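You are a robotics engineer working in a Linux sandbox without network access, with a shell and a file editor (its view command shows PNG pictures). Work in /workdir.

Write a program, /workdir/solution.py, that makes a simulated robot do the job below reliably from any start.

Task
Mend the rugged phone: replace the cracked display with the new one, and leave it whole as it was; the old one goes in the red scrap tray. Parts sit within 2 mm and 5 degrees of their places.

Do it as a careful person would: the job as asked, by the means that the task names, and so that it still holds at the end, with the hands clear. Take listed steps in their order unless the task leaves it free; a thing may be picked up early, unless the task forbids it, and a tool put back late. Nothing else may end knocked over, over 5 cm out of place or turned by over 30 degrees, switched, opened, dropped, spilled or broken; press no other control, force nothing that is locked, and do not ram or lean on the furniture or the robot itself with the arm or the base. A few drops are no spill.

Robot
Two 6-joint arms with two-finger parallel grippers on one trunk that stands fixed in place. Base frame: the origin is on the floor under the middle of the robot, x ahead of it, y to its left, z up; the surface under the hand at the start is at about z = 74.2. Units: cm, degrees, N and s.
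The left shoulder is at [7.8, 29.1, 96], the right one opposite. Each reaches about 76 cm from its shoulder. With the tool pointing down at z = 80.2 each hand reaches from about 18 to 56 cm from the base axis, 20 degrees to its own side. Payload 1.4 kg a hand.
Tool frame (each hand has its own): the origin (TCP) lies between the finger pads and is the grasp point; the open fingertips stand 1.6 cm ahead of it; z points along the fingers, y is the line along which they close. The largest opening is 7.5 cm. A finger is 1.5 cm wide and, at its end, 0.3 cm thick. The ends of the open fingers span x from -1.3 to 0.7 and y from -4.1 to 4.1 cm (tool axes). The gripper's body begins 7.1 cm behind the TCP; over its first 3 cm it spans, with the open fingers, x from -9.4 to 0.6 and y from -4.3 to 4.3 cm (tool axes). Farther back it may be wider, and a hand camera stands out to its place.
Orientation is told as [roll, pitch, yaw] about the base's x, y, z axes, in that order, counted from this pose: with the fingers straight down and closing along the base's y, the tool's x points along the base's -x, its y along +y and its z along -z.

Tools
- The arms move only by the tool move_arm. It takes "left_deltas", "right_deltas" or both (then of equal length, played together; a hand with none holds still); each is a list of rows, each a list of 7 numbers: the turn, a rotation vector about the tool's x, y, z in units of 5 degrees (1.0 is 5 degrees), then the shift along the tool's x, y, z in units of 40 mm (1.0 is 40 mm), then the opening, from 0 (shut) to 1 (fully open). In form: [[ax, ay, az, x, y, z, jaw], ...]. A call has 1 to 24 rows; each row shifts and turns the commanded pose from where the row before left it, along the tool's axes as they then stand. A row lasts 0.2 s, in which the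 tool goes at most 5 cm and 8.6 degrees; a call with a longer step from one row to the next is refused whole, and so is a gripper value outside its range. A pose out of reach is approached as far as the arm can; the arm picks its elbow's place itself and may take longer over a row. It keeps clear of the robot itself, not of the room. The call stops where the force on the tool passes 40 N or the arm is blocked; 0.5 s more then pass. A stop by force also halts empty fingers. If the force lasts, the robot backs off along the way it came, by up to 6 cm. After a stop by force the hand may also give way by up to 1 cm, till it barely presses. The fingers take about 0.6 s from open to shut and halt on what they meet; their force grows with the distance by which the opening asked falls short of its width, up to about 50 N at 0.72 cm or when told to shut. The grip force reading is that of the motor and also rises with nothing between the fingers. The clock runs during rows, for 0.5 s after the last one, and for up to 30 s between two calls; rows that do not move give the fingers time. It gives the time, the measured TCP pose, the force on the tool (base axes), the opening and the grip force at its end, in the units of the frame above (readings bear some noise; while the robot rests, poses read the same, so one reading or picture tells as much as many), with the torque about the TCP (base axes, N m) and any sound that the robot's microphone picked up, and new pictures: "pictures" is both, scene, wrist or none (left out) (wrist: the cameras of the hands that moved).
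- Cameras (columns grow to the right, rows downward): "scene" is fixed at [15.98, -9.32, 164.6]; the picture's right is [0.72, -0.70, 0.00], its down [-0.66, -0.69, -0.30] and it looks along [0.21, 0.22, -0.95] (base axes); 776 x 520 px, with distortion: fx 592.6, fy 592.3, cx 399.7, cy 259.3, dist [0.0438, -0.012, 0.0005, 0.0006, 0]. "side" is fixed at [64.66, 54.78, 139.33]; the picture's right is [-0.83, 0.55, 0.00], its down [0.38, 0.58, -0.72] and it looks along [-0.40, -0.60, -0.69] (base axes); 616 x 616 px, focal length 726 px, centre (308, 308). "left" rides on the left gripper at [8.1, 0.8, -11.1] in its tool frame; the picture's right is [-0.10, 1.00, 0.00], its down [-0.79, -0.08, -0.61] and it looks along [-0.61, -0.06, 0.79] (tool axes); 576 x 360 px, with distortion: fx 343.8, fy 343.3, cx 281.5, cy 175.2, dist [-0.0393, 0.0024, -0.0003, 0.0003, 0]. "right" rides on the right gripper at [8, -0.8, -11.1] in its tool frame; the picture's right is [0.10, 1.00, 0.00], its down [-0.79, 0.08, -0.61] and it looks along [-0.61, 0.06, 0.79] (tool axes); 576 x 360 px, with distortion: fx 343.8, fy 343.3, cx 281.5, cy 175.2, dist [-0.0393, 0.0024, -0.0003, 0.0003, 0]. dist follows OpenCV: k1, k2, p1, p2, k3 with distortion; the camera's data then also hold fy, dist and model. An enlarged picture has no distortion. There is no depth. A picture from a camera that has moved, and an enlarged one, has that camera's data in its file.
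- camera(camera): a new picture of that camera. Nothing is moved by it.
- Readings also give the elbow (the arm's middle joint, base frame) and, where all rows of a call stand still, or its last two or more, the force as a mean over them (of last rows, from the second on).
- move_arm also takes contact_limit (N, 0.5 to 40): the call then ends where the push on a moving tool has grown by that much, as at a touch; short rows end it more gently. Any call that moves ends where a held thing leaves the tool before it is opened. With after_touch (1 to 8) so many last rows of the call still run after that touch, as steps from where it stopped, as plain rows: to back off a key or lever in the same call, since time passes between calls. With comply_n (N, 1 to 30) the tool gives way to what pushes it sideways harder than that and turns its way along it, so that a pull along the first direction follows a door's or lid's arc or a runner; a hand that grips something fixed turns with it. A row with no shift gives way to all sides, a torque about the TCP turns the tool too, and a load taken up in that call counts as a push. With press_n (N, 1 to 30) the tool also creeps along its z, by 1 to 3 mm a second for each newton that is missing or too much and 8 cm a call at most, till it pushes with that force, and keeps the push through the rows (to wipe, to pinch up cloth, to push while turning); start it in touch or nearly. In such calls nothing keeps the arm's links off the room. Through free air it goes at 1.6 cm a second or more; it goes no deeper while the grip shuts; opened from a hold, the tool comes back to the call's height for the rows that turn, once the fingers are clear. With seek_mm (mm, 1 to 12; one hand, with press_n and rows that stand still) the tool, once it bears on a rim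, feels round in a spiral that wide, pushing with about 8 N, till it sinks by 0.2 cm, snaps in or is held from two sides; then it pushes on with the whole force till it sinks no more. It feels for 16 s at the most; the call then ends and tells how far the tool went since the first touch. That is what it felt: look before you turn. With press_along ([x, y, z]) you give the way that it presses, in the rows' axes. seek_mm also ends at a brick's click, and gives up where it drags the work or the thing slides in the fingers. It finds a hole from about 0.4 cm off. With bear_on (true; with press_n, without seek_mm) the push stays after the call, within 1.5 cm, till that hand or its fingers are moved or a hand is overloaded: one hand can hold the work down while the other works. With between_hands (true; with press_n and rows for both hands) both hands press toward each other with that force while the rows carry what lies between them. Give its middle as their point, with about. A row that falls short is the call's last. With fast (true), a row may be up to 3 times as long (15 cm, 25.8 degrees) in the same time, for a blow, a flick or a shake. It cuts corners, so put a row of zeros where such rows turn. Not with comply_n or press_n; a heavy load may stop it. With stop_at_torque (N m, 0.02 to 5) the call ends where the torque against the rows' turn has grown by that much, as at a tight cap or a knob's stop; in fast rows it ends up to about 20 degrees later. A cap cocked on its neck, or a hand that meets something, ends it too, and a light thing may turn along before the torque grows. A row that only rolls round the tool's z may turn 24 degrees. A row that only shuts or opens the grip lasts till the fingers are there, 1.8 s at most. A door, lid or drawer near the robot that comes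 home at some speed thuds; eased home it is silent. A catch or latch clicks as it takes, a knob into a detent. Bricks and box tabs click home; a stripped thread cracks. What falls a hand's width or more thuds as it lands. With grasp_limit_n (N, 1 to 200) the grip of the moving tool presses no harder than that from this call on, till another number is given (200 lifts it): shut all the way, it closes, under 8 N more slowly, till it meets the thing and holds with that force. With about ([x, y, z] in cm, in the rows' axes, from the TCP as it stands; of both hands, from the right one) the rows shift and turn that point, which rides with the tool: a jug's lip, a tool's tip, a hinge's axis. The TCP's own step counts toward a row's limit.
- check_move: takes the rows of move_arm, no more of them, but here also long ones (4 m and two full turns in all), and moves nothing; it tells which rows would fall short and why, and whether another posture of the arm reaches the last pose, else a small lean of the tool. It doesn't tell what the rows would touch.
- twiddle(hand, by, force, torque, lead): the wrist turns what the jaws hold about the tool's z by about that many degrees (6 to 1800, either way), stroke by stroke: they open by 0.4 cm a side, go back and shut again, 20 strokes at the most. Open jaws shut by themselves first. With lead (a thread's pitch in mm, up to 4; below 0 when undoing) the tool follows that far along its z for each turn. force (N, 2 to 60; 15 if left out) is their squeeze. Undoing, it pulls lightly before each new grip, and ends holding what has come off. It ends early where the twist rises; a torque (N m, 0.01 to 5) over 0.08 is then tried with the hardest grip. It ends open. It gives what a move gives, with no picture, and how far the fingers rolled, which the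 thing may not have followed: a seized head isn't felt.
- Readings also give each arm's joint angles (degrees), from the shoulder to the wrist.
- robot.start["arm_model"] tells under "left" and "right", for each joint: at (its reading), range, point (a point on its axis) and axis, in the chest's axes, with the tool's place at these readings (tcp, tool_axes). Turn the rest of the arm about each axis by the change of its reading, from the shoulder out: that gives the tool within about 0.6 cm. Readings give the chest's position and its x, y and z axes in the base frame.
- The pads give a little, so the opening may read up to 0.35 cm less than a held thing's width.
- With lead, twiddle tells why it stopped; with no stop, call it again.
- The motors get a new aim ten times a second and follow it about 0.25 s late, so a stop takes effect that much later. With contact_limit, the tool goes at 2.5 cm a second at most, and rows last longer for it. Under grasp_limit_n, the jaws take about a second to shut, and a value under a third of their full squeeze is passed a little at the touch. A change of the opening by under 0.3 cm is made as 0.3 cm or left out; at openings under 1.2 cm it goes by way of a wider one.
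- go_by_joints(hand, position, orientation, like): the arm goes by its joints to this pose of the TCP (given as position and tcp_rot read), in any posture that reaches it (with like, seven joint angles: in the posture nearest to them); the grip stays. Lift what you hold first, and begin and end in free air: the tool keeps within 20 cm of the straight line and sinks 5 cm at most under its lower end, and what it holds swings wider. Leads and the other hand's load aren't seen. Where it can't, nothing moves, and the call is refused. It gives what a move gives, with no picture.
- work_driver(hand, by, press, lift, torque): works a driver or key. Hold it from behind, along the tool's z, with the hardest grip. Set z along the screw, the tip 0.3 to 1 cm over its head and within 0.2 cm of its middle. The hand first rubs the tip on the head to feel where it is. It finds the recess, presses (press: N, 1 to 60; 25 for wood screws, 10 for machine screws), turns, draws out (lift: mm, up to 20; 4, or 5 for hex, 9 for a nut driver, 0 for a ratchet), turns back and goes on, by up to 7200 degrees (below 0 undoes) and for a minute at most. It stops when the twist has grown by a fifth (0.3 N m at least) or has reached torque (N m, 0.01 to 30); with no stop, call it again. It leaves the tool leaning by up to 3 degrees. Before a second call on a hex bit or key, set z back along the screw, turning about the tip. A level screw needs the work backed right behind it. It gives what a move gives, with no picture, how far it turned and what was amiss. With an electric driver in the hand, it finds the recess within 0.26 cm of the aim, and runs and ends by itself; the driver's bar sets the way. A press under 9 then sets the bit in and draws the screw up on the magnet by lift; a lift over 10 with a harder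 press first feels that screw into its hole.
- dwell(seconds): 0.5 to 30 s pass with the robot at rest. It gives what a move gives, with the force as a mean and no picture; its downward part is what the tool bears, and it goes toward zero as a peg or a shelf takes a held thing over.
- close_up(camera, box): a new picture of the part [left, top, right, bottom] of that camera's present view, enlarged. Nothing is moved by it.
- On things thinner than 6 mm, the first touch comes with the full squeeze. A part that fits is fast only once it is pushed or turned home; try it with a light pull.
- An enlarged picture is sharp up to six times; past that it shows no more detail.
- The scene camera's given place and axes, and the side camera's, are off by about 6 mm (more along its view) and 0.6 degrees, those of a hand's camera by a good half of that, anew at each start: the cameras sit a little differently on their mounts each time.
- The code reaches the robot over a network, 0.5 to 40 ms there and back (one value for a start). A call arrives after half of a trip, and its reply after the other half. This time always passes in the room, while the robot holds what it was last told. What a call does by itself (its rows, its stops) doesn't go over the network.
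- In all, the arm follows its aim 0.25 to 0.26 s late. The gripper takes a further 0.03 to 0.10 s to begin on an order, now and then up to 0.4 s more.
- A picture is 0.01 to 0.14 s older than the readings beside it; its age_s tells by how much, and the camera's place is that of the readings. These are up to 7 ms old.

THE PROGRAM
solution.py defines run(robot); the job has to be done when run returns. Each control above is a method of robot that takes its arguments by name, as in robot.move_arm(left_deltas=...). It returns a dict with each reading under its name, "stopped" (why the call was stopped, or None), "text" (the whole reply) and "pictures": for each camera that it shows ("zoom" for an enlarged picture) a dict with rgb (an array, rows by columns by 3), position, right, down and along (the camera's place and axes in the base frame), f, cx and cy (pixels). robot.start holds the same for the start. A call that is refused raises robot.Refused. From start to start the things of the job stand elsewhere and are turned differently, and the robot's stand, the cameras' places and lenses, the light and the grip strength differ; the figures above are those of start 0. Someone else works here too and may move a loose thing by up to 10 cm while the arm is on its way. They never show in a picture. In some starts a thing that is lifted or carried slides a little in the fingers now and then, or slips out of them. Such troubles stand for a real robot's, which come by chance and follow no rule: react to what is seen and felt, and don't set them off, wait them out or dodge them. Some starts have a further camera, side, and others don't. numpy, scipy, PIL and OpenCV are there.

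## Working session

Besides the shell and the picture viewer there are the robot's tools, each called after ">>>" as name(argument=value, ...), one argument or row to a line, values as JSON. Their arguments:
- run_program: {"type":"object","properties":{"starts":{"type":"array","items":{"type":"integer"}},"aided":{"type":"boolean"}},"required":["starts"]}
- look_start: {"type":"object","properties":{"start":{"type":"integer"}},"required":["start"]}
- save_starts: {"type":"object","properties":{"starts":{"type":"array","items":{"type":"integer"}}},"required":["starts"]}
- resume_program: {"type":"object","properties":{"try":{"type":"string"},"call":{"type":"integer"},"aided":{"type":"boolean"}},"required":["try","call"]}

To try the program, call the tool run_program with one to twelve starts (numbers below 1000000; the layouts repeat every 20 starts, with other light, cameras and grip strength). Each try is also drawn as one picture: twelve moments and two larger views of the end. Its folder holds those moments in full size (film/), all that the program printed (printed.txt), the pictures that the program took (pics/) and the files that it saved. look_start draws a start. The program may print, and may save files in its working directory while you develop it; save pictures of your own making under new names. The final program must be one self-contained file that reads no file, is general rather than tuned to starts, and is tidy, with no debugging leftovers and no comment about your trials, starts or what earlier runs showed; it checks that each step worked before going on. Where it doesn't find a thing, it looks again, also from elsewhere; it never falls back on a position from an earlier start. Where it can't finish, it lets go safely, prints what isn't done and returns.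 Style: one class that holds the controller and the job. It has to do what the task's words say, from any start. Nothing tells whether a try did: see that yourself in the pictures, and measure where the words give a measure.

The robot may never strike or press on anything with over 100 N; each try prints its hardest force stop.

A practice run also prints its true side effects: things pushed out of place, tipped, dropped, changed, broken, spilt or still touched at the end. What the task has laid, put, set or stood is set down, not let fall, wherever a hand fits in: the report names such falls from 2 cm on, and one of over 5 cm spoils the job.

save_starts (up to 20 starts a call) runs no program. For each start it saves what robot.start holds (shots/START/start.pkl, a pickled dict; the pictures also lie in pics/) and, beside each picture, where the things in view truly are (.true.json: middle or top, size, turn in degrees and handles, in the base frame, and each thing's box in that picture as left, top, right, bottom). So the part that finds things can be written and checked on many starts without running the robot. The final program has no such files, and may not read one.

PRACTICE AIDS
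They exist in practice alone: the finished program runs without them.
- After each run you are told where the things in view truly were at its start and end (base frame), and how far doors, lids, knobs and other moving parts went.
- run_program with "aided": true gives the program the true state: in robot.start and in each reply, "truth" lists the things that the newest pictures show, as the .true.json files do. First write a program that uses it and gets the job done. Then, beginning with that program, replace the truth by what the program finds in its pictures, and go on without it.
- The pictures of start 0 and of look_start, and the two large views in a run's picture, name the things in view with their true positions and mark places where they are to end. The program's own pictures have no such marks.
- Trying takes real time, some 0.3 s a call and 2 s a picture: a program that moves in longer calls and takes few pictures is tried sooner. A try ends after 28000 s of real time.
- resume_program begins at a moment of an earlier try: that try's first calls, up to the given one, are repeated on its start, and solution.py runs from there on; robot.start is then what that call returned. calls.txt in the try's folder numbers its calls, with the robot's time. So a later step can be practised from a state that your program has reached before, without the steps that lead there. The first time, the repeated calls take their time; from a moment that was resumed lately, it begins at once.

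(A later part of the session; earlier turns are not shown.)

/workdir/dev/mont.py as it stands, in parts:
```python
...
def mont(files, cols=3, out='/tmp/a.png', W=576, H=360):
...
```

```bash
cd /workdir/dev; cat x1.py; echo ------; cat e30.py; echo ------; cat e31.py; echo -----; cat e32.py; echo ----; cat e26.py
```

```text
TOL=[.05,.05,.2,.7,.7,.4]
ROUGH=[.12,.12,.2,1,1,1]
def look_part(m,h,name,box,search=0):
    v=m.picture(h,box); on=m.things[name]['on']
    if on=='bench': return m.match(h,v,[name,'fixture'],{'slack':[.2,.2,.3,.7,.7,.3] if search else [.1,.1,.1,.3,.3,.2],name:[1,1,1e-3,1e-2,1e-2,5]},search)
    return m.match(h,v,['fixture','body']+m.on_phone(),{'slack':[1,1,1,3,3,3] if search else [.2,.2,.2,.7,.7,.7],'body':[.05,.05,1e-3,1e-2,1e-2,.4],name:[.1,.1,.05,.5,.5,1]},search)
def take(m,h,name,along=0,lean=0,box=CLOSE_VIEW):
    G=grasp_pose(name,lean,along); goal=lambda z: rise(z)@m.where(name)@G; H=PARTS[name]['height']
    z=max(m.tool(h)[2,3],79.8); a=m.tool(h).copy(); a[2,3]=z; b=goal(0).copy(); b[2,3]=max(z,b[2,3]+2.5)
    m.glide(h,a,b,goal(2.5)); m.grip(h,PARTS[name]['opening'])
    r=look_part(m,h,name,box,60); print(' see',m.robot.n,sh(r),gap(m.where(name),np.eye(4)))
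    m.glide(h,goal(H+.4),step=.7)
    r=look_part(m,h,name,box,20); print(' see',m.robot.n,sh(r),gap(m.tool(h),goal(0)))
    m.settle(h,goal(H+.3),ROUGH,4)
    m.glide(h,goal(0.03),step=.3); m.settle(h,goal(0),[.12,.15,.06,1,1,1.5],6); print(' down',m.robot.n,gap(m.tool(h),goal(0)))
    r=look_part(m,h,name,box); print(' see',m.robot.n,sh(r),gap(m.tool(h),goal(0)))
    m.relax(h); m.grip(h,0); m.put(name,h,m.where(name))
    m.glide(h,rise(1.5)@m.tool(h),step=.5)
    r=m.match(h,m.picture(h,box),[name],{name:[.1,.15,.05,1,.5,2]},15); print(' held',m.robot.n,m.opening(h),sh(r),gap(m.things[name]['pose']@G,np.eye(4)))
def look_fit(m,h,name,box,search=0):
    v=m.picture(h,box)
    r=m.match(h,v,['fixture','body']+m.on_phone(),{'slack':[1,1,1,3,3,3] if search else [.2,.2,.2,.7,.7,.7],'body':[.05,.05,1e-3,1e-2,1e-2,.4]},search)
    keep=m.things[name]['pose']
    r.update(m.match(h,v,[name],{name:[.03,.02,.02,.1,.15,.15]})); r['d']=gap(inv(keep)@m.things[name]['pose'],np.eye(4)); m.things[name]['pose']=keep; return r
def sh(r): return ' '.join(f"{k.split()[0][:4]}:{v[0]}/{v[1]:.2f}" if k!='d' else f'd={v}' for k,v in r.items())
def carry(m,h,name,T):
    goal=T@inv(m.things[name]['pose']); a=m.tool(h).copy(); a[2,3]=b=max(a[2,3],goal[2,3]); c=goal.copy(); c[2,3]=b
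    m.glide(h,a,c,goal)
def fit(m,h,name,d=np.zeros(6),box=CLOSE_VIEW,beyond=.25,first=True,aim=None):
    e=PARTS[name]['entry']; aim=e-.1 if aim is None else aim
    goal=lambda z: stepped(rise(aim)@m.seat(name)@twist(np.array(d,float))@inv(m.things[name]['pose']),m.slant(h)*(z-aim))
    if first: carry(m,h,name,rise(e+1.2)@m.seat(name)); r=look_fit(m,h,name,box,50); print(' look',m.robot.n,sh(r),off(m,name))
    m.glide(h,goal(e+.35),step=.5)
    for i in range(4):
        m.settle(h,goal(e+.3),TOL)
        r=look_fit(m,h,name,box); print(' look',m.robot.n,sh(r),m.gauge(h,np.ones(6))@gap(m.tool(h),goal(e+.3)))
        if m.within(h,goal(e+.3),1.4*np.array(TOL)): break
    m.lower(h,goal(0)[2,3]); print(' low',m.robot.n,off(m,name))
    m.lower(h,goal(-beyond)[2,3]); print(' low',m.robot.n,off(m,name))
    r=look_fit(m,h,name,box); print(' look',m.robot.n,sh(r),off(m,name))
    return goal
def leave(m,h,name,box=CLOSE_VIEW):
    m.relax(h); m.put(name,'body',m.where(name)); m.grip(h,PARTS[name]['opening']); m.glide(h,rise(2)@m.tool(h),step=.7)
    r=look_part(m,h,name,box,20); print(' left',m.robot.n,sh(r),off(m,name)); snapshot(m,name)

def press(m,h,name,forces=(2,4,6,8,11,14,18)):
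    q=m.joints(h); m.heard=''
    for f in forces:
        m.command(h,[pushing(m.arm[h],q,[0,0,-f])]*2); print(' press',f,m.robot.n,off(m,name))
        if m.heard: break
    m.command(h,[m.leading(h,m.joints(h),np.zeros(6))])
------
def run(robot):
    m=begin(robot,'029_start15/state0493.pkl'); h='left'
    try: go(m,h)
    finally: finish(m)
def go(m,h):
    name='bezel'; m.grip(h,5.0)
    at=lambda z: m.seat(name)@pose([0,0,.7+1.6+z],DOWN)
    m.glide(h,at(1.5)); r=look_part(m,h,name,LONG_VIEW,40); print(sh(r),off(m,name))
    m.glide(h,at(.55),step=.5); m.settle(h,at(.5),[.3,.07,.2,1,1,1]); m.lower(h,at(-.1)[2,3]); print(gap(m.tool(h),at(0)))
    q=m.joints(h); m.heard=''
    for f in (4,8,12,16,20,24,28,32):
        m.command(h,[pushing(m.arm[h],q,[0,0,-f])]*2); print(' press',f,m.robot.n,gap(m.tool(h),at(0)),m.reply['left_ft_force'])
        if m.heard: break
    look_part(m,h,name,LONG_VIEW)
    m.command(h,[m.leading(h,q,np.zeros(6))]); m.glide(h,at(2),step=.5)
    m.glide(h,at(2)@pose([4,0,0])); r=look_part(m,h,name,LONG_VIEW,40); print(sh(r),off(m,name)); snapshot(m,'pressed')
------
def run(robot):
    m=begin(robot,'030_start15/state0509.pkl'); h='left'
    try: go(m,h)
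    finally: finish(m)
def sh(r): return ' '.join(f"{k.split()[0][:4]}:{v[0]}/{v[1]:.2f}" for k,v in r.items() if k!='d' and v[0])
def go(m,h):
    for name,end in(('grey bumper',-1),('orange bumper',1)):
        m.heard=''; take(m,h,name); m.grip(h,0,50); snapshot(m,'held')
        e=1.; goal=lambda z: stepped(rise(e)@m.seat(name)@pose([end*.13,0,0])@inv(m.things[name]['pose']),m.slant(h)*(z-e))
        carry(m,h,name,rise(e+1.2)@m.seat(name)); r=look_fit(m,h,name,CLOSE_VIEW,50); m.glide(h,goal(e+.35),step=.5)
        for i in range(4):
            m.settle(h,goal(e+.3),[.08,.07,.2,1,1,.6])
            r=look_fit(m,h,name,CLOSE_VIEW); print(' look',m.robot.n,sh(r),m.gauge(h,np.ones(6))@gap(m.tool(h),goal(e+.3)))
            if m.within(h,goal(e+.3),[.1,.1,.3,1,1,.8]): break
        m.lower(h,goal(.6)[2,3]); print(' low',m.robot.n,off(m,name))
        m.glide(h,rise(.35)@m.seat(name)@pose([-end*.2,0,0])@inv(m.things[name]['pose']),step=.2); print(' in',m.robot.n,off(m,name))
        m.glide(h,rise(-.1)@m.seat(name)@pose([-end*.2,0,0])@inv(m.things[name]['pose']),step=.2); print(' in',m.robot.n,off(m,name))
        r=look_fit(m,h,name,CLOSE_VIEW); print(' look',m.robot.n,sh(r),off(m,name)); snapshot(m,'low')
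        q=m.joints(h)
        for f in (3,6,9,12,15,18,21,24):
            if m.heard: break
            m.command(h,[pushing(m.arm[h],q,[0,0,-f])]*2); print(' press',f,m.robot.n,off(m,name)); m.robot.close_up(camera='side',box=[200,200,420,420])
            if off(m,name)[2]<-.6: break
        m.command(h,[m.leading(h,q,np.zeros(6))]); leave(m,h,name)
-----
def run(robot):
    m=begin(robot); h='left'
    try: go(m,h)
    finally: finish(m)
def sh(r): return ' '.join(f"{k.split()[0][:4]}:{v[0]}/{v[1]:.2f}" for k,v in r.items() if k!='d' and v[0])
def go(m,h):
    m.glide('right',pose([30,-28,95],DOWN),step=4); m.glide(h,pose([26,14,88],DOWN),step=4); print(m.calibrate(h),gap(m.in_camera[h],np.eye(4))); m.grip(h,7.5)
    m.things['fixture']=dict(on='bench',pose=flat(38,4.5,74.2,0),shape=fixture_shape())
    m.things['body']=dict(on='fixture',pose=np.eye(4),shape=body_shape())
    for n in PARTS:
        if n!='new display': m.things[n]=dict(on='body',pose=PARTS[n]['seat'],shape=PARTS[n]['shape'])
    for p,lean,yaw in(((-6.6,0,6),0,0),((-6.6,0,4),0,0),((-6.6,0,4),15,0),((-3,0,5),0,0),((0,0,8),0,0),((6.6,0,6),0,0),((6.6,0,4),10,0),((6.6,0,4),20,0),((6,0,5),0,-80),((0,0,7),0,-80),((-6,0,5),0,-80),((-6,0,5),0,-40),((-6,0,5),0,50),((-5,0,5),0,85)):
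        R=turn(z=yaw)@turn(y=-lean)@DOWN
        m.glide(h,m.where('body')@pose(np.array(p)-R@[0,0,1.6],R),step=3); r=m.look_at_phone(h,CLOSE_VIEW,90); print(m.robot.n,p,sh(r))
    for p,yaw in(((38.8,16.9,81),27),((36,15.5,78.5),27),((38.8,16.9,80),-50),((38.8,16.9,80),-20)):
        m.glide(h,pose([p[0],p[1],82],turn(z=yaw)@DOWN),pose(p,turn(z=yaw)@DOWN),step=3); m.picture(h,LONG_VIEW); print(m.robot.n)
    m.glide(h,pose([30,20,92],DOWN),step=3); m.picture(h)
    m.glide('right',pose([26,-6,88],DOWN),step=4); print(m.calibrate('right')); m.grip('right',7.5)
    for p in((33,-18,84),(38,-18,88)): m.glide('right',pose(p,DOWN),step=3); m.picture('right'); print(m.robot.n)
    snapshot(m,'end')
----
def resync(m,h):
    T=m.reading(h); rpy=Rotation.from_matrix(T[:3,:3]@DOWN).as_euler('xyz',degrees=True)
    m.reply=m.robot.go_by_joints(hand=h,position=[float(x) for x in T[:3,3]],orientation=[float(x) for x in rpy],like=m.reply[h+'_joint angles']); m.aim[h]=T
def run(robot):
    m=begin(robot,n0=221); h='left'
    try: go(m,h)
    finally: finish(m)
TOL=[.04,.04,.1,.5,.5,.25]
def fit(m,h,name,d=np.zeros(6),box=CLOSE_VIEW):
    goal=lambda z: rise(z)@m.seat(name)@twist(np.array(d,float))@inv(m.things[name]['pose'])
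    e=PARTS[name]['entry']
    m.glide(h,goal(e+1.2)); r=m.look_at_phone(h,box,50,name); print(' look',sh(r),off(m,name),gap(m.things[name]['pose'],inv(grasp_pose(name,0))))
    m.glide(h,goal(e+.35),step=.5)
    for i in range(4):
        r=m.look_at_phone(h,box,0,name); print(' look',m.robot.n,sh(r),off(m,name))
        if i and (np.abs(gap(goal(e+.3),m.tool(h)))<1.5*np.array(TOL)).all(): break
        m.settle(h,goal(e+.3),TOL); print('  settled',m.robot.n,off(m,name))
    left=m.creep(h,goal(0),.3,TOL); print(' crept',m.robot.n,round(left,2),off(m,name))
    r=m.look_at_phone(h,box,0,name); print(' look',sh(r),off(m,name))
    return goal
def go(m,h):
    m.in_camera[h]=[l['cal'] for l in pickle.load(open('/workdir/runs/020_start15/log.pkl','rb')) if l.get('cal') is not None][-1]
    m.jaw[h]=0.; m.jaw['right']=0.; resync(m,h)
    name='cracked display'
    m.things['fixture']=dict(on='bench',pose=flat(38.1,4.8,74.2,-.7),shape=fixture_shape())
    m.things['body']=dict(on='fixture',pose=np.eye(4),shape=body_shape())
    m.things[name]=dict(on=h,pose=inv(grasp_pose(name,0)),shape=PARTS[name]['shape'])
    for n,p in(('far bracket',(29.9,13.7,74.2,-4)),('near bracket',(26.7,13.7,74.2,0)),('bezel',(35.9,-4.7,74.2,0)),('orange bumper',(26.1,23.2,74.2,0)),('grey bumper',(40.3,26.5,74.2,0))):
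        m.things[n]=dict(on='bench',pose=flat(*p),shape=PARTS[n]['shape'])
    r=m.look_at_phone(h,LONG_VIEW,80,name); print(sh(r),off(m,name)); snapshot(m,'held')
    for d in ([0]*6,[.1,0,0,0,0,0],[0,.1,0,0,0,0],[-.2,0,0,0,0,0],[0,0,0,0,0,0]):
        print('offset',d); goal=fit(m,h,name,d)
    m.relax(h); m.grip(h,6.3); m.put(name,'body',m.where(name)); m.glide(h,rise(2)@m.tool(h))
    v=m.picture(h,LONG_VIEW); r=m.match(h,v,['fixture','body',name],{'slack':[.3,.3,.3,1,1,1],'body':[.05,.05,1e-3,1e-2,1e-2,.4],name:[.1,.1,.1,1,1,1]}); print(sh(r),off(m,name)); snapshot(m,'seated')
```

```bash
cd /workdir/dev; cat e20.py; echo ------; cat dv.py; echo -----; cat resid.py; echo ----; cat hand.py; echo; echo ----; cat search2.py
```

```text
KP=np.array([80,80,80,10,10,10.])
def run(robot):
    s=Job(robot); h='left'; s.dR={k:np.eye(3) for k in s.K}; s.W=T_of([38,4.5,74.2])
    try: go(s,h)
    finally: s.save()
def push(s,h,q,w):
    T,J=s.K[h].fk(q,True); return s.K[h].fk(q+np.degrees(J[:3].T@w*(180/np.pi)/100/KP))
def hold(s,tip,o,F=(5,10,15,19)):
    h='right'; R=orient(*o); tip=np.array(tip); d=R[:2,2]/np.linalg.norm(R[:2,2])
    s.send(h,[s.W@tipT(tip+[*(-8*d),8],R),0.],step=3); s.line(h,s.W@tipT(tip+[0,0,2],R),2)
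    s.line(h,s.W@tipT(tip+[0,0,-1.1],R),.5); s.stat(h,'touch'); q=s.q(h)
    for f in F: s.send(h,[push(s,h,q,f*np.array([*(.2*d),-1]))],step=4.9)
    s.stat(h,'press'); s.held=(q,tip,R,d)
def unhold(s):
    h='right'; q,tip,R,d=s.held
    s.send(h,[s.K[h].fk(q)],step=2); s.line(h,s.W@tipT(tip+[0,0,2.5],R),1); s.send(h,[s.W@tipT(tip+[*(-8*d),8],R),T_of([32,-25,92],rpy2R([0,0,0]))],step=3)
def pick(s,h,name,sol,x,z,pitch,via=0):
    R=rpy2R([0,pitch,0]); at=lambda dz,x=x,y=0: s.W@tipT([x,y,z+dz],R)@T_of([0,0,0],s.dR[h].T)
    s.line(h,at(4,x,via),2); s.line(h,at(3),2); s.fix(h,sol,True,name=name+'_a')
    s.line(h,at(1.4)); s.settle(h,at(1.4),.1,tries=3); s.fix(h,sol,name=name+'_b'); s.settle(h,at(1.4),.1,tries=4)
    s.line(h,at(0),.5); s.settle(h,at(0),.08,tries=6); s.stat(h,'down',at(0))
    s.relax(h); s.grip(h,0,grasp_limit_n=25); s.stat(h,'shut',at(0)); s.view(h,name+'_d'); s.view(h,name+'_s',box=[150,150,450,450],cam='side')
    return at
def pull(s,h):
    q=s.q(h); P=s.pose(h)
    for f in np.arange(3,30,1.5):
        s.send(h,[push(s,h,q,[0,0,f])]*2); s.stat(h,f'pull{f:.1f}',P)
        if perr(s.pose(h),P)[2]>.5 or 'pop' in s.last['text']: break
def park(s,h,name,at,park,low):
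    s.line(h,at(4,*park),3); s.line(h,at(1-low,*park)); s.view(h,name+'_p0')
    s.line(h,at(-low,*park),.5); s.stat(h,'park',at(-low,*park)); s.view(h,name+'_p1')
    s.grip(h,7.5); s.line(h,at(4,*park)); s.view(h,name+'_p3')
def go(s,h):
    s.send('right',[T_of([32,-25,92],rpy2R([0,0,0]))])
    s.send(h,[T_of([26,4.5,90],rpy2R([0,0,0]))]); s.calibrate(h); s.send(h,[T_of([45,14,86],rpy2R([0,0,0]))])
    hold(s,(2.2,.8,2.9),(75,68,-90)); s.send(h,[T_of([31,16,84],rpy2R([0,-10,0]))])
    at=pick(s,h,'grey',model(),-6.67,2.8,-14,6); pull(s,h); s.line(h,at(3)); s.line(h,at(4,-7,12),2); park(s,h,'grey',at,(2,22),2.2); unhold(s)
    hold(s,(0,.5,2.9),(15,45,80))
    at=pick(s,h,'orange',model(parts=['orange','bezel']),6.67,2.8,0,8); pull(s,h); s.line(h,at(3)); s.line(h,at(4,8,21),2); s.line(h,at(4,-12,21),2); park(s,h,'orange',at,(-12,18),2.2); s.line(h,at(4,-12,22),2); s.line(h,at(4,6,20),3)
    at=pick(s,h,'bezel',model(parts=['bezel']),6,2.4,0,8); pull(s,h); s.line(h,at(.7)); s.view(h,'bezel_u'); unhold(s); s.line(h,at(4)); s.view(h,'bezel_v'); park(s,h,'bezel',at,(6,-10.5),2.35)
    k=0
    for p,r in(((-6,0,7),(0,0,0)),((0,0,7),(0,0,0)),((5,0,6.5),(0,0,0)),((6,0,6.5),(0,0,-80)),((0,0,7),(0,0,-80)),((-6,0,6.5),(0,0,-80)),((-6,0,6.5),(0,0,50))):
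        s.line(h,s.at(h,p,r),3); s.view(h,f'in{k}'); s.view(h,f'in{k}z',box=[200,50,360,150]); k+=1
------
import sys,glob; sys.path.insert(0,'/workdir/dev')
exec(open('/workdir/dev/p1.py').read()); exec(open('/workdir/dev/p2.py').read())
import pickle
from mont import mont
np.set_printoptions(precision=2,suppress=True,linewidth=170)
def drawfit(view,scene,names,z=1):
    S=visible_edges(view,scene,names); M,q=find_edges(view,S,3)
    im=cv2.resize((255*(view['rgb'][:,:,::-1]/255)**.7).astype(np.uint8),None,fx=z,fy=z,interpolation=cv2.INTER_CUBIC)
    for i,u in enumerate(S['uv']):
        good=q[i]>.4 and abs((M[i]-u)@S['normal'][i])<1.3
        cv2.circle(im,tuple(np.round(((u+.5)*z-.5)*16).astype(int)),16,(0,255,0) if good else (255,0,255) if q[i]>.4 else (0,0,255),-1,cv2.LINE_AA,4)
    return im
def rundir(n): return glob.glob(f'/workdir/runs/{int(n):03d}_*')[0] if str(n).isdigit() else glob.glob(f'/workdir/runs/{n}*')[0]
def tracks(n): return pickle.load(open(rundir(n)+'/log.pkl','rb'))['tracks']
def loadview(n,t):
    k,cam,p=t['pic']; return make_view(dict(p,rgb=cv2.imread(f'{rundir(n)}/v{k:04d}.png')[:,:,::-1].copy()))
def dress(t,key='after'):
    sc={k:dict(on=v['on'],pose=v['pose'].copy()) for k,v in t[key].items()}
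    for k,v in sc.items():
        if k in PARTS: v['shape']=PARTS[k]['shape']
        elif k in('left','right'): v['shape']=finger_shape(t['w'][k],.15 if v['on']=='camera' else .6)
        elif k+'_shape' in globals(): v['shape']=globals()[k+'_shape']()
    return sc
def show(n,calls,z=1,cols=3):
    T=tracks(n); ims=[]
    for c in calls:
        ts=[t for t in T if t['pic'][0]==c]
        if not ts: ims.append(f'{rundir(n)}/v{c:04d}.png'); continue
        names=list(dict.fromkeys(sum([list(t['names']) for t in ts],[])))
        im=drawfit(loadview(n,ts[-1]),dress(ts[-1]),names,z); cv2.putText(im,str(c),(3,12),0,.45,(0,255,255),1); ims.append(im)
    mont(ims,cols,W=576*z,H=360*z)
if __name__=='__main__':
    show(sys.argv[1],[int(c) for c in sys.argv[4:]],int(sys.argv[2]),int(sys.argv[3]))
def oldview(run,name):
    l=[l for l in pickle.load(open(run+'/log.pkl','rb')) if l['tag']==name][0]
    v=make_view(dict(l['pic'],rgb=cv2.imread(f'{run}/{name}.png')[:,:,::-1].copy())); h=l['cam']
    P=pose(l['last'][h+'_position'],turn(*l['last'][h+'_tcp_rot'])@DOWN)
    return v,P,l['cal'],l['last'][h+'_gripper_width']
-----
from dv import *
from collections import defaultdict
def gather(view,sc,names,G):
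    S=visible_edges(view,sc,names); M,q=find_edges(view,S,6); miss=((M-S['uv'])*S['normal']).sum(1)
    for name in names:
        sh=sc[name]['shape']; P=np.concatenate([s['points'] for s in sh]); T=np.concatenate([s['tangents'] for s in sh]); I=np.concatenate([[i]*len(s['points']) for i,s in enumerate(sh)])
        X=placed(sc,name)
        for k in np.where(S['name']==name)[0]:
            j=np.abs(P-S['points'][k]).sum(1).argmin(); out=np.array([T[j,1],-T[j,0],0])
            ax=np.abs(out).argmax(); g=((pixels(view,apply(X,P[j]+.01*out))-S['uv'][k])@S['normal'][k])/.01
            key=(name,int(I[j]),NAMES[sh[int(I[j])]['material']],('xy'[ax]+('+' if out[ax]>0 else '-')+f'{P[j,ax]:6.2f}') if abs(out[ax])>.999 else 'corner',f'z{P[j,2]:.2f}',NAMES[S['a'][k]]+'/'+NAMES[S['b'][k]])
            G[key].append((miss[k]/g,q[k]))
def report(G,minn=25,thr=.02):
    for k in sorted(G):
        a=np.array(G[k]); ok=a[:,1]>.4
        if len(a)<minn: continue
        med=np.median(a[ok,0]) if ok.any() else 0; mad=np.median(np.abs(a[ok,0]-med))*1.5 if ok.any() else 0
        if abs(med)>thr or ok.mean()<.7 or mad>.04: print(*k,f'n={len(a)} ok={ok.mean():.2f} out={med:+.3f} ±{mad:.3f}')
def retrack(n,calls=None,G=None):
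    T=tracks(n); out={}
    for c in dict.fromkeys(t['pic'][0] for t in T):
        if calls and c not in calls: continue
        ts=[t for t in T if t['pic'][0]==c]; v=loadview(n,ts[0]); sc=dress(ts[-1]); names=list(dict.fromkeys(sum([list(t['names']) for t in ts],[])))
        out[c]=(v,sc,names,ts)
    return out
if __name__=='__main__':
    G=defaultdict(list)
    for n in('in0','in1','in2','in3','in3z','in4','in5','in5z','in2z','in0z','in1z'):
        v,P,C,w=oldview('runs/022_start15',n)
        sc={'tool':dict(on='camera',pose=C,shape=finger_shape(w)),'slack':dict(on='tool',pose=np.eye(4)),'fixture':dict(on='slack',pose=inv(P)@flat(38.1,4.8,74.2,-.7),shape=fixture_shape()),'body':dict(on='fixture',pose=np.eye(4),shape=body_shape())}
        r=track(v,sc,['fixture','body'],dict(slack=[1,1,1,3,3,3],body=[.07,.07,.01,.05,.05,.5]),60)
        if r['body'][1]>.6: gather(v,sc,['fixture','body'],G)
    report(G,10)
----
import sys; sys.path.insert(0,'/workdir/dev')
from base import *; from vis0 import app, inv
import itertools
from scipy.spatial import ConvexHull
def box(x,y,z): return np.array(list(itertools.product(x,y,z)),float)
def cyl(c,ax,r,l0,l1,n=10):
    ax=np.array(ax,float); u=np.cross(ax,[.3,.5,.81]); u/=np.linalg.norm(u); v=np.cross(ax,u); a=np.arange(n)*2*np.pi/n
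    return np.concatenate([np.array(c)+ax*l+r*(np.cos(a)[:,None]*u+np.sin(a)[:,None]*v) for l in(l0,l1)])
def hand(w,side=1):
    P=[]
    for s in(1,-1):
        P.append(np.array([[x,s*(w/2+y),z] for z,x0,th in((1.6,-.5,.27),(0,-1.9,.55),(-5.2,-6,2.4)) for x in(x0,.65) for y in(0,th)]))
        P.append(box((-6.,.65),(s*w/2,s*(w/2+2.4)),(-5.2,-7.1)))
        P.append(box((-9.4,.65),(s*(w/2-.5),s*(w/2+3.5)),(-6.2,-7.3)))
    P.append(box((-9.4,.65),(-4.3,4.3),(-7.1,-10.1)))
    P.append(cyl([-4.38,0,0],[0,0,1],3,-10,-18))
    P.append(cyl([8.1,.8*side,-11.1],[-.61,-.06*side,.79],1.5,-2.6,-.4,6))
    return P
def links(K,q):
    """hulls of wrist motor and forearm in base frame"""
    T=np.eye(4); A=[];P=[]
    Rs=Rot.from_rotvec(K.ax*(np.asarray(q)-K.q0)[:,None],degrees=True).as_matrix()
    for i in range(6):
        A.append(T[:3,:3]@K.ax[i]);P.append(T[:3,:3]@K.pt[i]+T[:3,3]); T=T@T_of(K.pt[i]-Rs[i]@K.pt[i],Rs[i])
    f=P[3]-P[2]; L=np.linalg.norm(f)
    return [cyl(P[4],A[4],3.2,*((-6,5.5) if (A[4]@(P[4]-P[5]))>0 else (-5.5,6))),cyl(P[3],A[3],3.3,-4,4),cyl(P[2],f/L,3.8,0,L),np.r_[cyl(P[4],A[4],2,-2,2),cyl(P[3],A[3],3,-3,3)]]
if __name__=='__main__':
    from mont import mont
    run='/workdir/runs/012_start15'; L=[l for l in pickle.load(open(run+'/log.pkl','rb')) if 'pic' in l]
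    st=pickle.load(open('/workdir/shots/15/start.pkl','rb')); K=Kin(st,'left'); ims=[]
    for l in L:
        im=cv2.imread(f"{run}/{l['tag']}.png"); im=(255*(im/255.)**.6).astype(np.uint8); T=T_of(l['last']['left_position'],rpy2R(l['last']['left_tcp_rot']))
        for H in [app(T,x) for x in hand(l['last']['left_gripper_width'])]+links(K,np.array(l['last']['left_joint angles'])[JI]):
            uv=project(l['pic'],H); cv2.polylines(im,[cv2.convexHull(uv.astype(np.float32)).astype(np.int32)],True,(0,255,255),1)
        ims.append(im)
    mont([ims[i] for i in(0,1,3,4,7,8,10,11)],4,W=480,H=480)

----
from search import *
KP=np.array([80,80,80,10,10,10.])
def fmax(q,t=.25):
    T,J=KK['right'].fk(q,True); Jr=J[:3]*180/np.pi/100; C=Jr@np.diag(1/KP)@Jr.T*100; best=0
    for a in np.arange(8)*np.pi/4:
        f=np.array([t*np.cos(a),t*np.sin(a),-1]); c=np.linalg.norm(C@f)-np.linalg.norm(f)/2.5
        best=max(best,min(4./max(c,1e-3),35))
    return best
if __name__=='__main__':
  for o in((75,62,60),(60,45,75),(75,68,-90),(45,30,-45),(35,48,-80)):
    q=ik('right',T_of([38,4.5,74.2],np.eye(3))@tipT([0,0,2.95],orient(*o)))[0]; print(o,q,fmax(q,0),fmax(q))
  for name,x,pitch,w,tips in(('orange',6.67,0,6.8,(0,2,4)),('orange',6.67,-15,6.8,(0,2,4)),('grey',-6.67,-14,6.8,(-2,0,1,2)),('bezel',4,-10,6.2,(-4,-2,0))):
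    Tw,tree=worker(x,(0,pitch,0),w); res=[]
    for tx in tips:
      for az in range(0,181,15):
        for tilt in(25,35,45,55,65,72):
          for spin in range(-180,180,15):
            T=tipT([tx,0,2.95],orient(az,tilt,spin)); X=app(T,HC); e=envclear(X[far])
            if e<1.3: continue
            d=tree.query(X[::2],distance_upper_bound=6)[0].min()
            if d<1.2: continue
            ms=[];fs=[]
            for L in LAY[:3]+LAY[6:]:
                b=ik('right',T_of([*L,74.2],np.eye(3))@T); ms.append(b[1] if b else -99)
                if ms[-1]<3: break
                fs.append(fmax(b[0]))
            if min(ms)>=3: res.append((min(fs),min(d,6),e,tx,az,tilt,spin,min(ms),max(fs)))
    res.sort(reverse=True); print(name,pitch,len(res))
    for tx in tips:
        for r in [r for r in res if r[3]==tx][:4]: print('   ',np.array(r))
```

```bash
cd /workdir; cat dev/mont.py; rm -f /tmp/a.png; python3 - <<'E'
import sys; sys.path.insert(0,'dev')
from mont import mont
mont(['start0/pics/000_scene.png','start0/pics/000_side.png','start0/pics/000_left.png','start0/pics/000_right.png'],2,W=776,H=560)
E
cat shots/15/pics/000_scene.true.json | head -c 3000; cat dev/search.py
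```

```text
import sys, cv2, numpy as np
def mont(files, cols=3, out='/tmp/a.png', W=576, H=360):
    ims=[]
    for f in files:
        im = cv2.imread(f) if isinstance(f,str) else f
        s=min(W/im.shape[1],H/im.shape[0])
        if abs(s-1)>0.01: im=cv2.resize(im,None,fx=s,fy=s,interpolation=cv2.INTER_AREA if s<1 else cv2.INTER_CUBIC)
        c=np.zeros((H,W,3),np.uint8); im=im[:H,:W]; c[:im.shape[0],:im.shape[1]]=im
        if isinstance(f,str): cv2.putText(c,f.split('/')[-1][:-4],(3,12),0,0.45,(0,255,255),1)
        ims.append(c)
    while len(ims)%cols: ims.append(ims[0]*0)
    cv2.imwrite(out,np.vstack([np.hstack(ims[i:i+cols]) for i in range(0,len(ims),cols)]))
if __name__=='__main__':
    mont(sys.argv[2:],int(sys.argv[1]))
{"time_s": 0.0, "things": [{"name": "rugged phone body", "centre": [38.0, 4.5, 76.3], "size": [5.7, 14.4, 1.5], "yaw": -90.0, "tilt": 0, "foot_top_z": [75.6, 77.1]}, {"name": "new display", "centre": [38.8, 16.9, 75.5], "size": [5.0, 11.3, 0.5], "yaw": -63.0, "tilt": 0, "foot_top_z": [75.3, 75.8], "box": [231, 344, 316, 402]}, {"name": "phone bezel", "centre": [38.0, 4.5, 77.0], "size": [6.0, 14.4, 0.7], "yaw": -90.0, "tilt": 0, "foot_top_z": [76.6, 77.3], "box": [301, 273, 387, 359]}, {"name": "orange bumper", "centre": [44.6, 4.5, 77.1], "size": [6.6, 1.7, 1.4], "yaw": -90.0, "tilt": 0, "foot_top_z": [76.4, 77.9], "box": [292, 263, 336, 304]}, {"name": "grey bumper", "centre": [31.4, 4.5, 77.1], "size": [6.6, 1.7, 1.4], "yaw": -90.0, "tilt": 0, "foot_top_z": [76.4, 77.9], "box": [354, 329, 397, 371]}, {"name": "cracked display", "centre": [38.0, 4.5, 76.8], "size": [5.0, 11.3, 0.5], "yaw": -90.0, "tilt": 0, "foot_top_z": [76.6, 77.1], "box": [310, 281, 379, 350]}, {"name": "scrap", "top": [38.0, -18.0, 74.6], "size": [10.4, 15.4], "yaw":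 -90.0}, {"name": "red scrap tray", "centre": [38.0, -18.0, 75.4], "size": [11.0, 16.0, 2.4], "yaw": -90.0, "tilt": 0, "foot_top_z": [74.2, 76.6], "box": [398, 185, 520, 283]}, {"name": "purple cloth", "centre": [36.8, -43.2, 75.5], "corners": [[31.2, -53.6, 74.1], [36.8, -54.6, 74.1], [47.6, -42.1, 74.1], [33.5, -34.2, 75.2]], "top_z": 79.0, "own_corners": [[40.0, -36.5, 74.2], [33.7, -41.9, 74.1], [31.2, -53.6, 74.1], [47.6, -42.1, 74.1]], "lies_open": 0.25, "box": [532, 113, 645, 182]}, {"name": "screen rest", "centre": [38.8, 16.9, 74.7], "size": [4.0, 6.8, 1.1], "yaw": -66.0, "tilt": 0, "foot_top_z": [74.2, 75.3]}, {"name": "leaflet", "centre": [69.7, 0.6, 87.5], "size": [42.0, 19.3, 26.5], "yaw": -88.0, "tilt": 0, "foot_top_z": [74.2, 100.7], "box": [14, -10, 372, 293]}]}from hand import *
from scipy.spatial import cKDTree
np.set_printoptions(precision=1,suppress=True,linewidth=160)
st=pickle.load(open('/workdir/shots/15/start.pkl','rb')); KK={h:Kin(st,h) for h in('left','right')}
def cloud(hulls,step=.7):
    out=[]
    for H in hulls:
        h=ConvexHull(H)
        for t in h.simplices:
            a,b,c=H[t]; n=int(max(np.linalg.norm(b-a),np.linalg.norm(c-a),np.linalg.norm(c-b))/step)+1
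            i,j=np.mgrid[:n+1,:n+1]; m=i+j<=n
            out.append(a+i[m][:,None]/n*(b-a)+j[m][:,None]/n*(c-a))
    X=np.concatenate(out); _,k=np.unique((X/step*1.3).round(),axis=0,return_index=True); return X[k]
def ik(h,T):
    K=KK[h]; w=(T@[-4.38,0,-18,1])[:3]; az=np.degrees(np.arctan2(w[1]-K.pt[0][1],w[0]-6))*K.ax[0][2]
    best=None
    for j5 in(0,80,-80):
        q=K.ik(T,[az,30,90,50,90,j5]); q[5]=(q[5]+180)%360-180
        if np.abs(K.fk(q)-T).max()<.01:
            m=min((q-K.rng[:,0]).min(),(K.rng[:,1]-q).min())
            if best is None or m>best[1]: best=(q,m)
            if m>0: break
    return best
def orient(az,tilt,spin):
    return Rot.from_euler('z',az,degrees=True).as_matrix()@Rot.from_euler('y',-tilt,degrees=True).as_matrix()@Rot.from_euler('z',spin,degrees=True).as_matrix()@R0
def tipT(p,R): return T_of(np.array(p)-R@[0,0,1.6],R)
HC=cloud(hand(0,-1)); far=np.linalg.norm(HC-[0,0,1.6],axis=1)>3.5
def envclear(X):
    def bx(c,h): return np.linalg.norm(np.maximum(np.abs(X-c)-h,0),axis=1).min()
    return min(X[:,2].min(),bx([0,0,1.5],[7.3,3,1.6])+.5,bx([6.67,0,2],[.9,3.3,1.7]),bx([-6.67,0,2],[.9,3.3,1.7]),bx([0,-22.5,1.2],[8,5.5,1.2]),((13-X[:,0])*.8+X[:,2]*.59).min())
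LAY=[(38,9.5),(43,-.5),(48,4.5),(38,14.5),(43,4.5),(43,9.5),(48,14.5),(43,19.5),(38,4.5)]
def worker(x,rpy,w,z=2.7):
    T=tipT([x,0,z],rpy2R(rpy)); X=app(T,cloud(hand(w))); return T,cKDTree(np.r_[X,X+[0,0,1.5]])
if __name__=='__main__':
  for name,x,pitch,w,tips in(('orange',6.67,0,7.5,(0,2,4)),('orange',6.67,-20,7.5,(0,2,4)),('grey',-6.67,0,7.5,(-4,-2,0,2)),('grey',-6.67,-25,7.5,(-4,-2,0,2)),('bezel',4,-10,7,(-4,-2,0)),('bezel',-3,-25,7,(0,2,4)),('bezel',0,-10,7,(-4,4))):
    Tw,tree=worker(x,(0,pitch,0),w); res=[]
    for tx in tips:
      for az in range(0,151,15):
        for tilt in(35,45,55,65,72):
          for spin in range(-180,180,15):
            T=tipT([tx,-1,2.95],orient(az,tilt,spin)); X=app(T,HC); e=envclear(X[far])
            if e<1.3: continue
            d=tree.query(X[::2],distance_upper_bound=6)[0].min()
            if d>1: res.append((min(d,6),e,tx,az,tilt,spin))
    res.sort(reverse=True); print(name,pitch,len(res))
    for tx in tips:
        n=0
        for r in res:
            if r[2]!=tx: continue
            ms=[]
            for L in LAY[:3]+LAY[6:]:
                b=ik('right',T_of([*L,74.2],np.eye(3))@tipT([r[2],-1,2.95],orient(*r[3:]))); ms.append(b[1] if b else -99)
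                if ms[-1]<3: break
            if min(ms)>=3:
                print('   ',np.array(r),np.array(ms)); n+=1
                if n>=3: break
```

View /tmp/a.png

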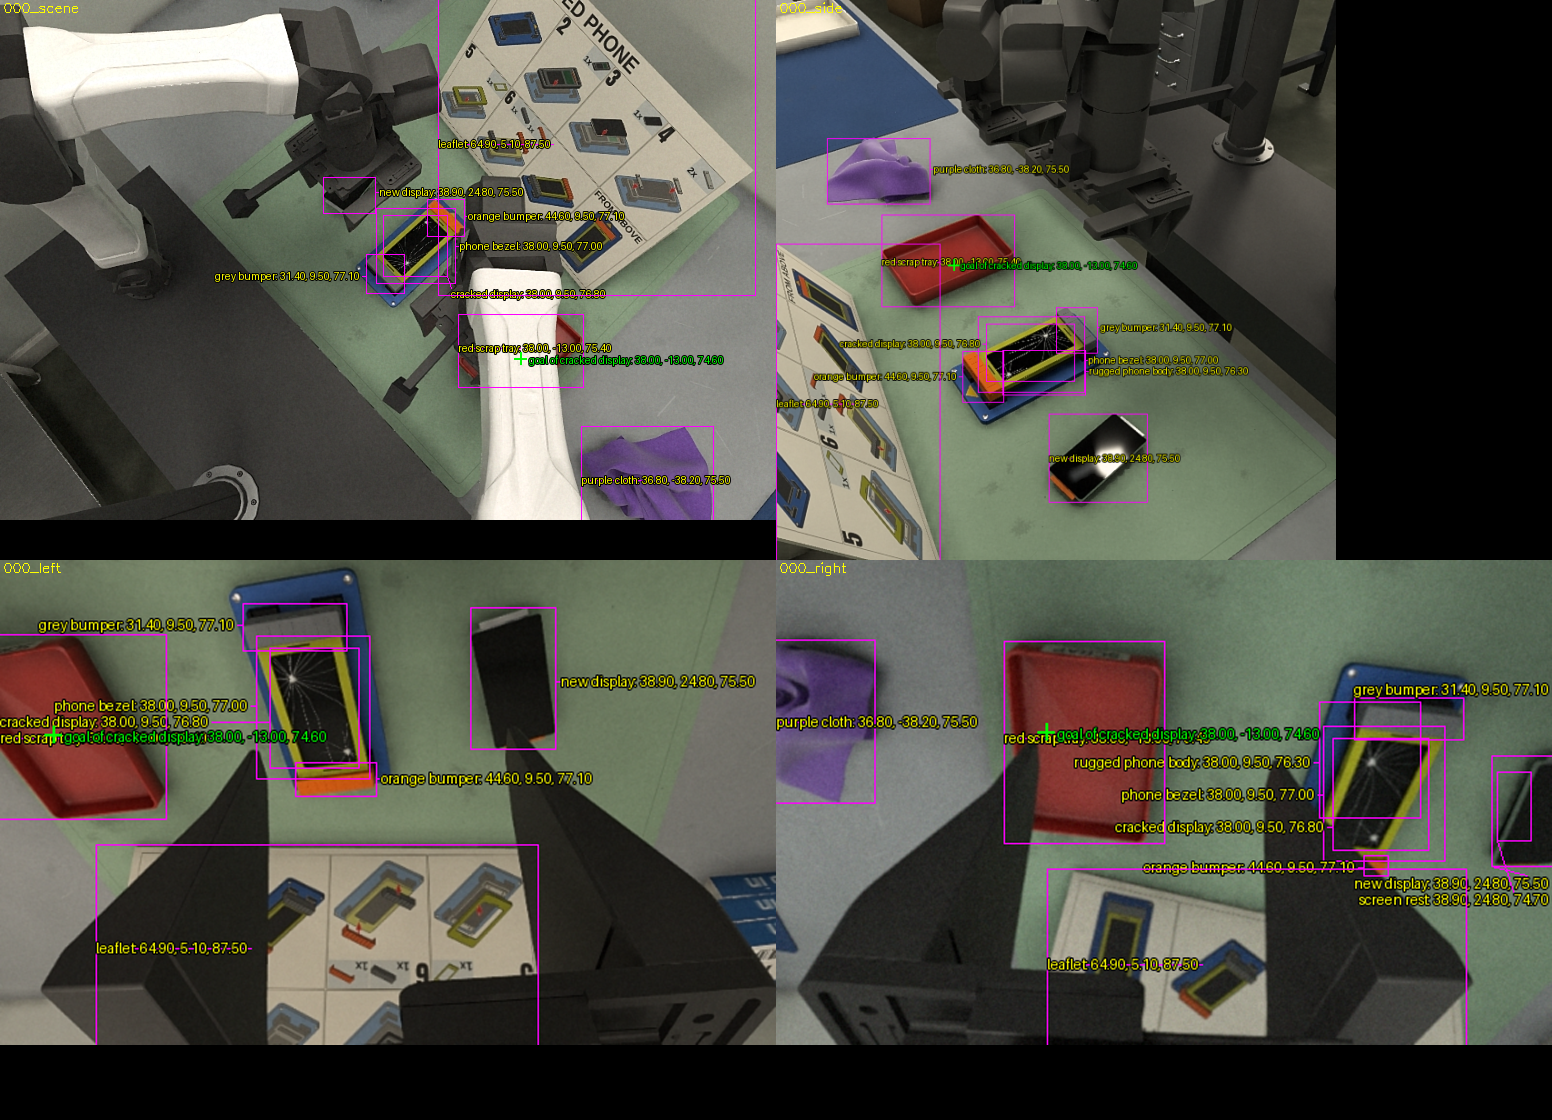

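```bash
cd /workdir; grep -n "def calibrate" -A32 dev/ctl0.py; ls runs/020_start15 | head -40; ls runs/032_start35; cat runs/032_start35/printed.txt
```

```text
91:    def calibrate(s,h):
92-        s.grip(h,5.3); v=s.view(h,'cal'+h); T0=v.nom
93-        S=fsamples(v,T0,FING,v.w); sh,sc=coarse(v,S,45); T=T_of([sh[0]/v.f*15,sh[1]/v.f*15,0])@T0
94-        for reach in (14,8,4,3):
95-            S=fsamples(v,T,FING,v.w); M,q=fmeasure(v,S,reach); T,r,H=solve(v,S,M,q,T,(T0,np.array([.5,.5,.5,.3,.3,.3])),reach/2.5,np.zeros(3))
96-        s.cal[h]=T; print('cal',untwist(inv(T0)@T).round(2),np.median(np.abs(r)).round(2)); s.grip(h,7.5)
97-    def locate(s,h,sol,W,first=True,name=None,box=[130,0,430,190]):
98-        """W: believed pose of the thing in the reading frame. Returns pose in tool."""
99-        v=s.view(h,name,box); C=s.cal[h]; T=C@inv(v.tool)@W; fing=(fingers(v.w,.15),C)
100-        pr=(T,np.array([2,2,2,5,5,5.]))
101-        if first:
102-            S=samples(v,[(sol,T),fing],0); sh,sc=coarse(v,S,90)
103-            T=T_of([0,0,0],Rot.from_rotvec([-sh[1]/v.f,sh[0]/v.f,0]).as_matrix())@T
104-        for reach in ((20,12,6,3,3) if first else (10,5,3)):
105-            S=samples(v,[(sol,T),fing],0); M,q=measure(v,S,reach); T,r,H=solve(v,S,M,q,T,pr,max(1,reach/2.5),np.zeros(3))
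106-        s.log[-1]['T']=T
107-        print('   locate good',int(((q>.35)&(np.abs(r)<1)).sum()),'of',len(r))
108-        return inv(C)@T
109-    def save(s): pickle.dump(s.log,open('log.pkl','wb'))
110-G=dict(px=9.2,py=4.55,pz=.73,pr=.81,wx=5.02,wy=2.29,by=3.0,bz0=2.34,bz=3.1,ux0=5.82,ux1=7.52,uy=3.3,uz=3.55,uzl=2.25,bodyy=2.85,bodyz=1.4,kx=7.77,ky=3.39,kx0=5.78,kz=1.7)
111-def model(g=G,parts=('orange','grey','bezel')):
112-    S=[Solid('blue',(-g['px'],g['px']),(-g['py'],g['py']),(0,g['pz']),g['pr']),
113-       Solid('black',(-7.2,7.2),(-g['bodyy'],g['bodyy']),(g['bodyz'],2.4),.5),
114-       Solid('black',(-5,5),(-2,2),(.5,1.5),track=False),
115-       Solid('glass',(-5.2,5.2),(-2.5,2.5),(2.4,2.9),track=False)]
116-    for s in (1,-1):
117-        if 'bezel' in parts: S+=[Solid('yellow',(-7.2,7.2),(s*g['wy'],s*g['by']),(2.92,g['bz'])),Solid('yellow',(-7.2,7.2),(s*2.87,s*g['by']),(g['bz0'],2.92)),Solid('yellow',(s*g['wx'],s*7.2),(-2.5,2.5),(2.92,g['bz']))]
118-        m='orange' if s>0 else 'grey'
119-        if m in parts: S+=[Solid(m,(s*g['ux0'],s*g['ux1']),(-g['uy'],g['uy']),(3.1,g['uz']),.15)]
120-        for t in (1,-1):
121-            if m in parts: S+=[Solid(m,(s*g['ux0'],s*g['ux1']),(t*3.05,t*g['uy']),(g['uzl'],3.1),track=False)]
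122-            S+=[Solid('black',(s*g['kx0'],s*g['kx']),(t*2.9,t*g['ky']),(g['pz'],g['kz'])),Solid('black',(s*7.3,s*g['kx']),(t*1.4,t*g['ky']),(g['pz'],g['kz'])),Solid('metal',(s*8.3,s*8.9),(t*3.65,t*4.25),(.8,.95),.3,track=False)]
123-    return S
bezel_a.png
bezel_b.png
bezel_d.png
bezel_p0.png
bezel_p1.png
bezel_p3.png
bezel_s.png
bezel_u.png
bezel_v.png
calleft.png
calls.txt
film
film.png
grey_a.png
grey_b.png
grey_d.png
grey_p0.png
grey_p1.png
grey_p3.png
grey_s.png
in0.png
in0z.png
in1.png
in1z.png
in2.png
in2z.png
in3.png
in3z.png
in4.png
in4z.png
in5.png
in5z.png
in6.png
in6z.png
log.pkl
orange_a.png
orange_b.png
orange_d.png
orange_p0.png
orange_p1.png
calls.txt
film
film.png
log.pkl
pics
printed.txt
solution.py
v0004.png
v0007.png
v0009.png
v0011.png
v0013.png
v0015.png
v0017.png
v0019.png
v0021.png
v0023.png
v0025.png
v0027.png
v0029.png
v0031.png
False [ -0.11  -0.16  13.91  28.41  31.44 -91.75]
7 (-6.6, 0, 6) fixt:146/0.96 grey:65/0.91 beze:93/0.86
9 (-6.6, 0, 4) fixt:108/0.93 body:11/0.55 grey:76/0.88 beze:42/0.90
11 (-6.6, 0, 4) fixt:157/0.97 body:11/0.00 grey:79/0.62 beze:91/0.87
13 (-3, 0, 5) fixt:111/0.95 grey:76/0.95 beze:161/0.77
15 (0, 0, 8) fixt:121/0.99 oran:35/0.80 beze:336/0.98
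17 (6.6, 0, 6) fixt:72/1.00 oran:67/0.85 beze:107/0.84
19 (6.6, 0, 4) fixt:69/0.99 oran:75/0.76 beze:117/0.83
   [20] HEARD pop
21 (6.6, 0, 4) fixt:70/1.00 oran:75/0.80 beze:111/0.74
23 (6, 0, 5) fixt:115/0.80 body:31/0.94 oran:90/0.60 beze:133/0.83
25 (0, 0, 7) fixt:174/0.55 body:51/0.92 grey:60/0.97 oran:43/0.67 beze:217/0.80
27 (-6, 0, 5) fixt:116/0.83 body:31/0.94 grey:81/0.96 beze:128/0.77
29 (-6, 0, 5) fixt:110/0.66 body:10/0.00 grey:75/0.92 beze:53/0.83
31 (-6, 0, 5) fixt:96/0.72 grey:70/0.84 beze:60/0.78
   [32] REACH as the arm can: row 6 (row 6: joint 6 at its end (1 is at the shoulder); short by 0.1 cm and 4.0 degrees)
right_position: [29.79, -28.27, 95.24]
right
Traceback (most recent call last):
  File "solution.py", line 739, in run
    try: go(m,h)
         ~~^^^^^
  File "solution.py", line 750, in go
    m.glide(h,m.where('body')@pose(np.array(p)-R@[0,0,1.6],R),step=3); r=m.look_at_phone(h,CLOSE_VIEW,90); print(m.robot.n,p,sh(r))
    ~~~~~~~^^^^^^^^^^^^^^^^^^^^^^^^^^^^^^^^^^^^^^^^^^^^^^^^^^^^^^^^^^
  File "solution.py", line 579, in glide
    self.command(hand, way + way[-1:])
    ~~~~~~~~~~~~^^^^^^^^^^^^^^^^^^^^^^
  File "solution.py", line 562, in command
    raise RuntimeError(f"the {hand} arm fell short ({self.reply['stopped'] or 'out of reach'})")
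RuntimeError: the left arm fell short (out of reach)
```

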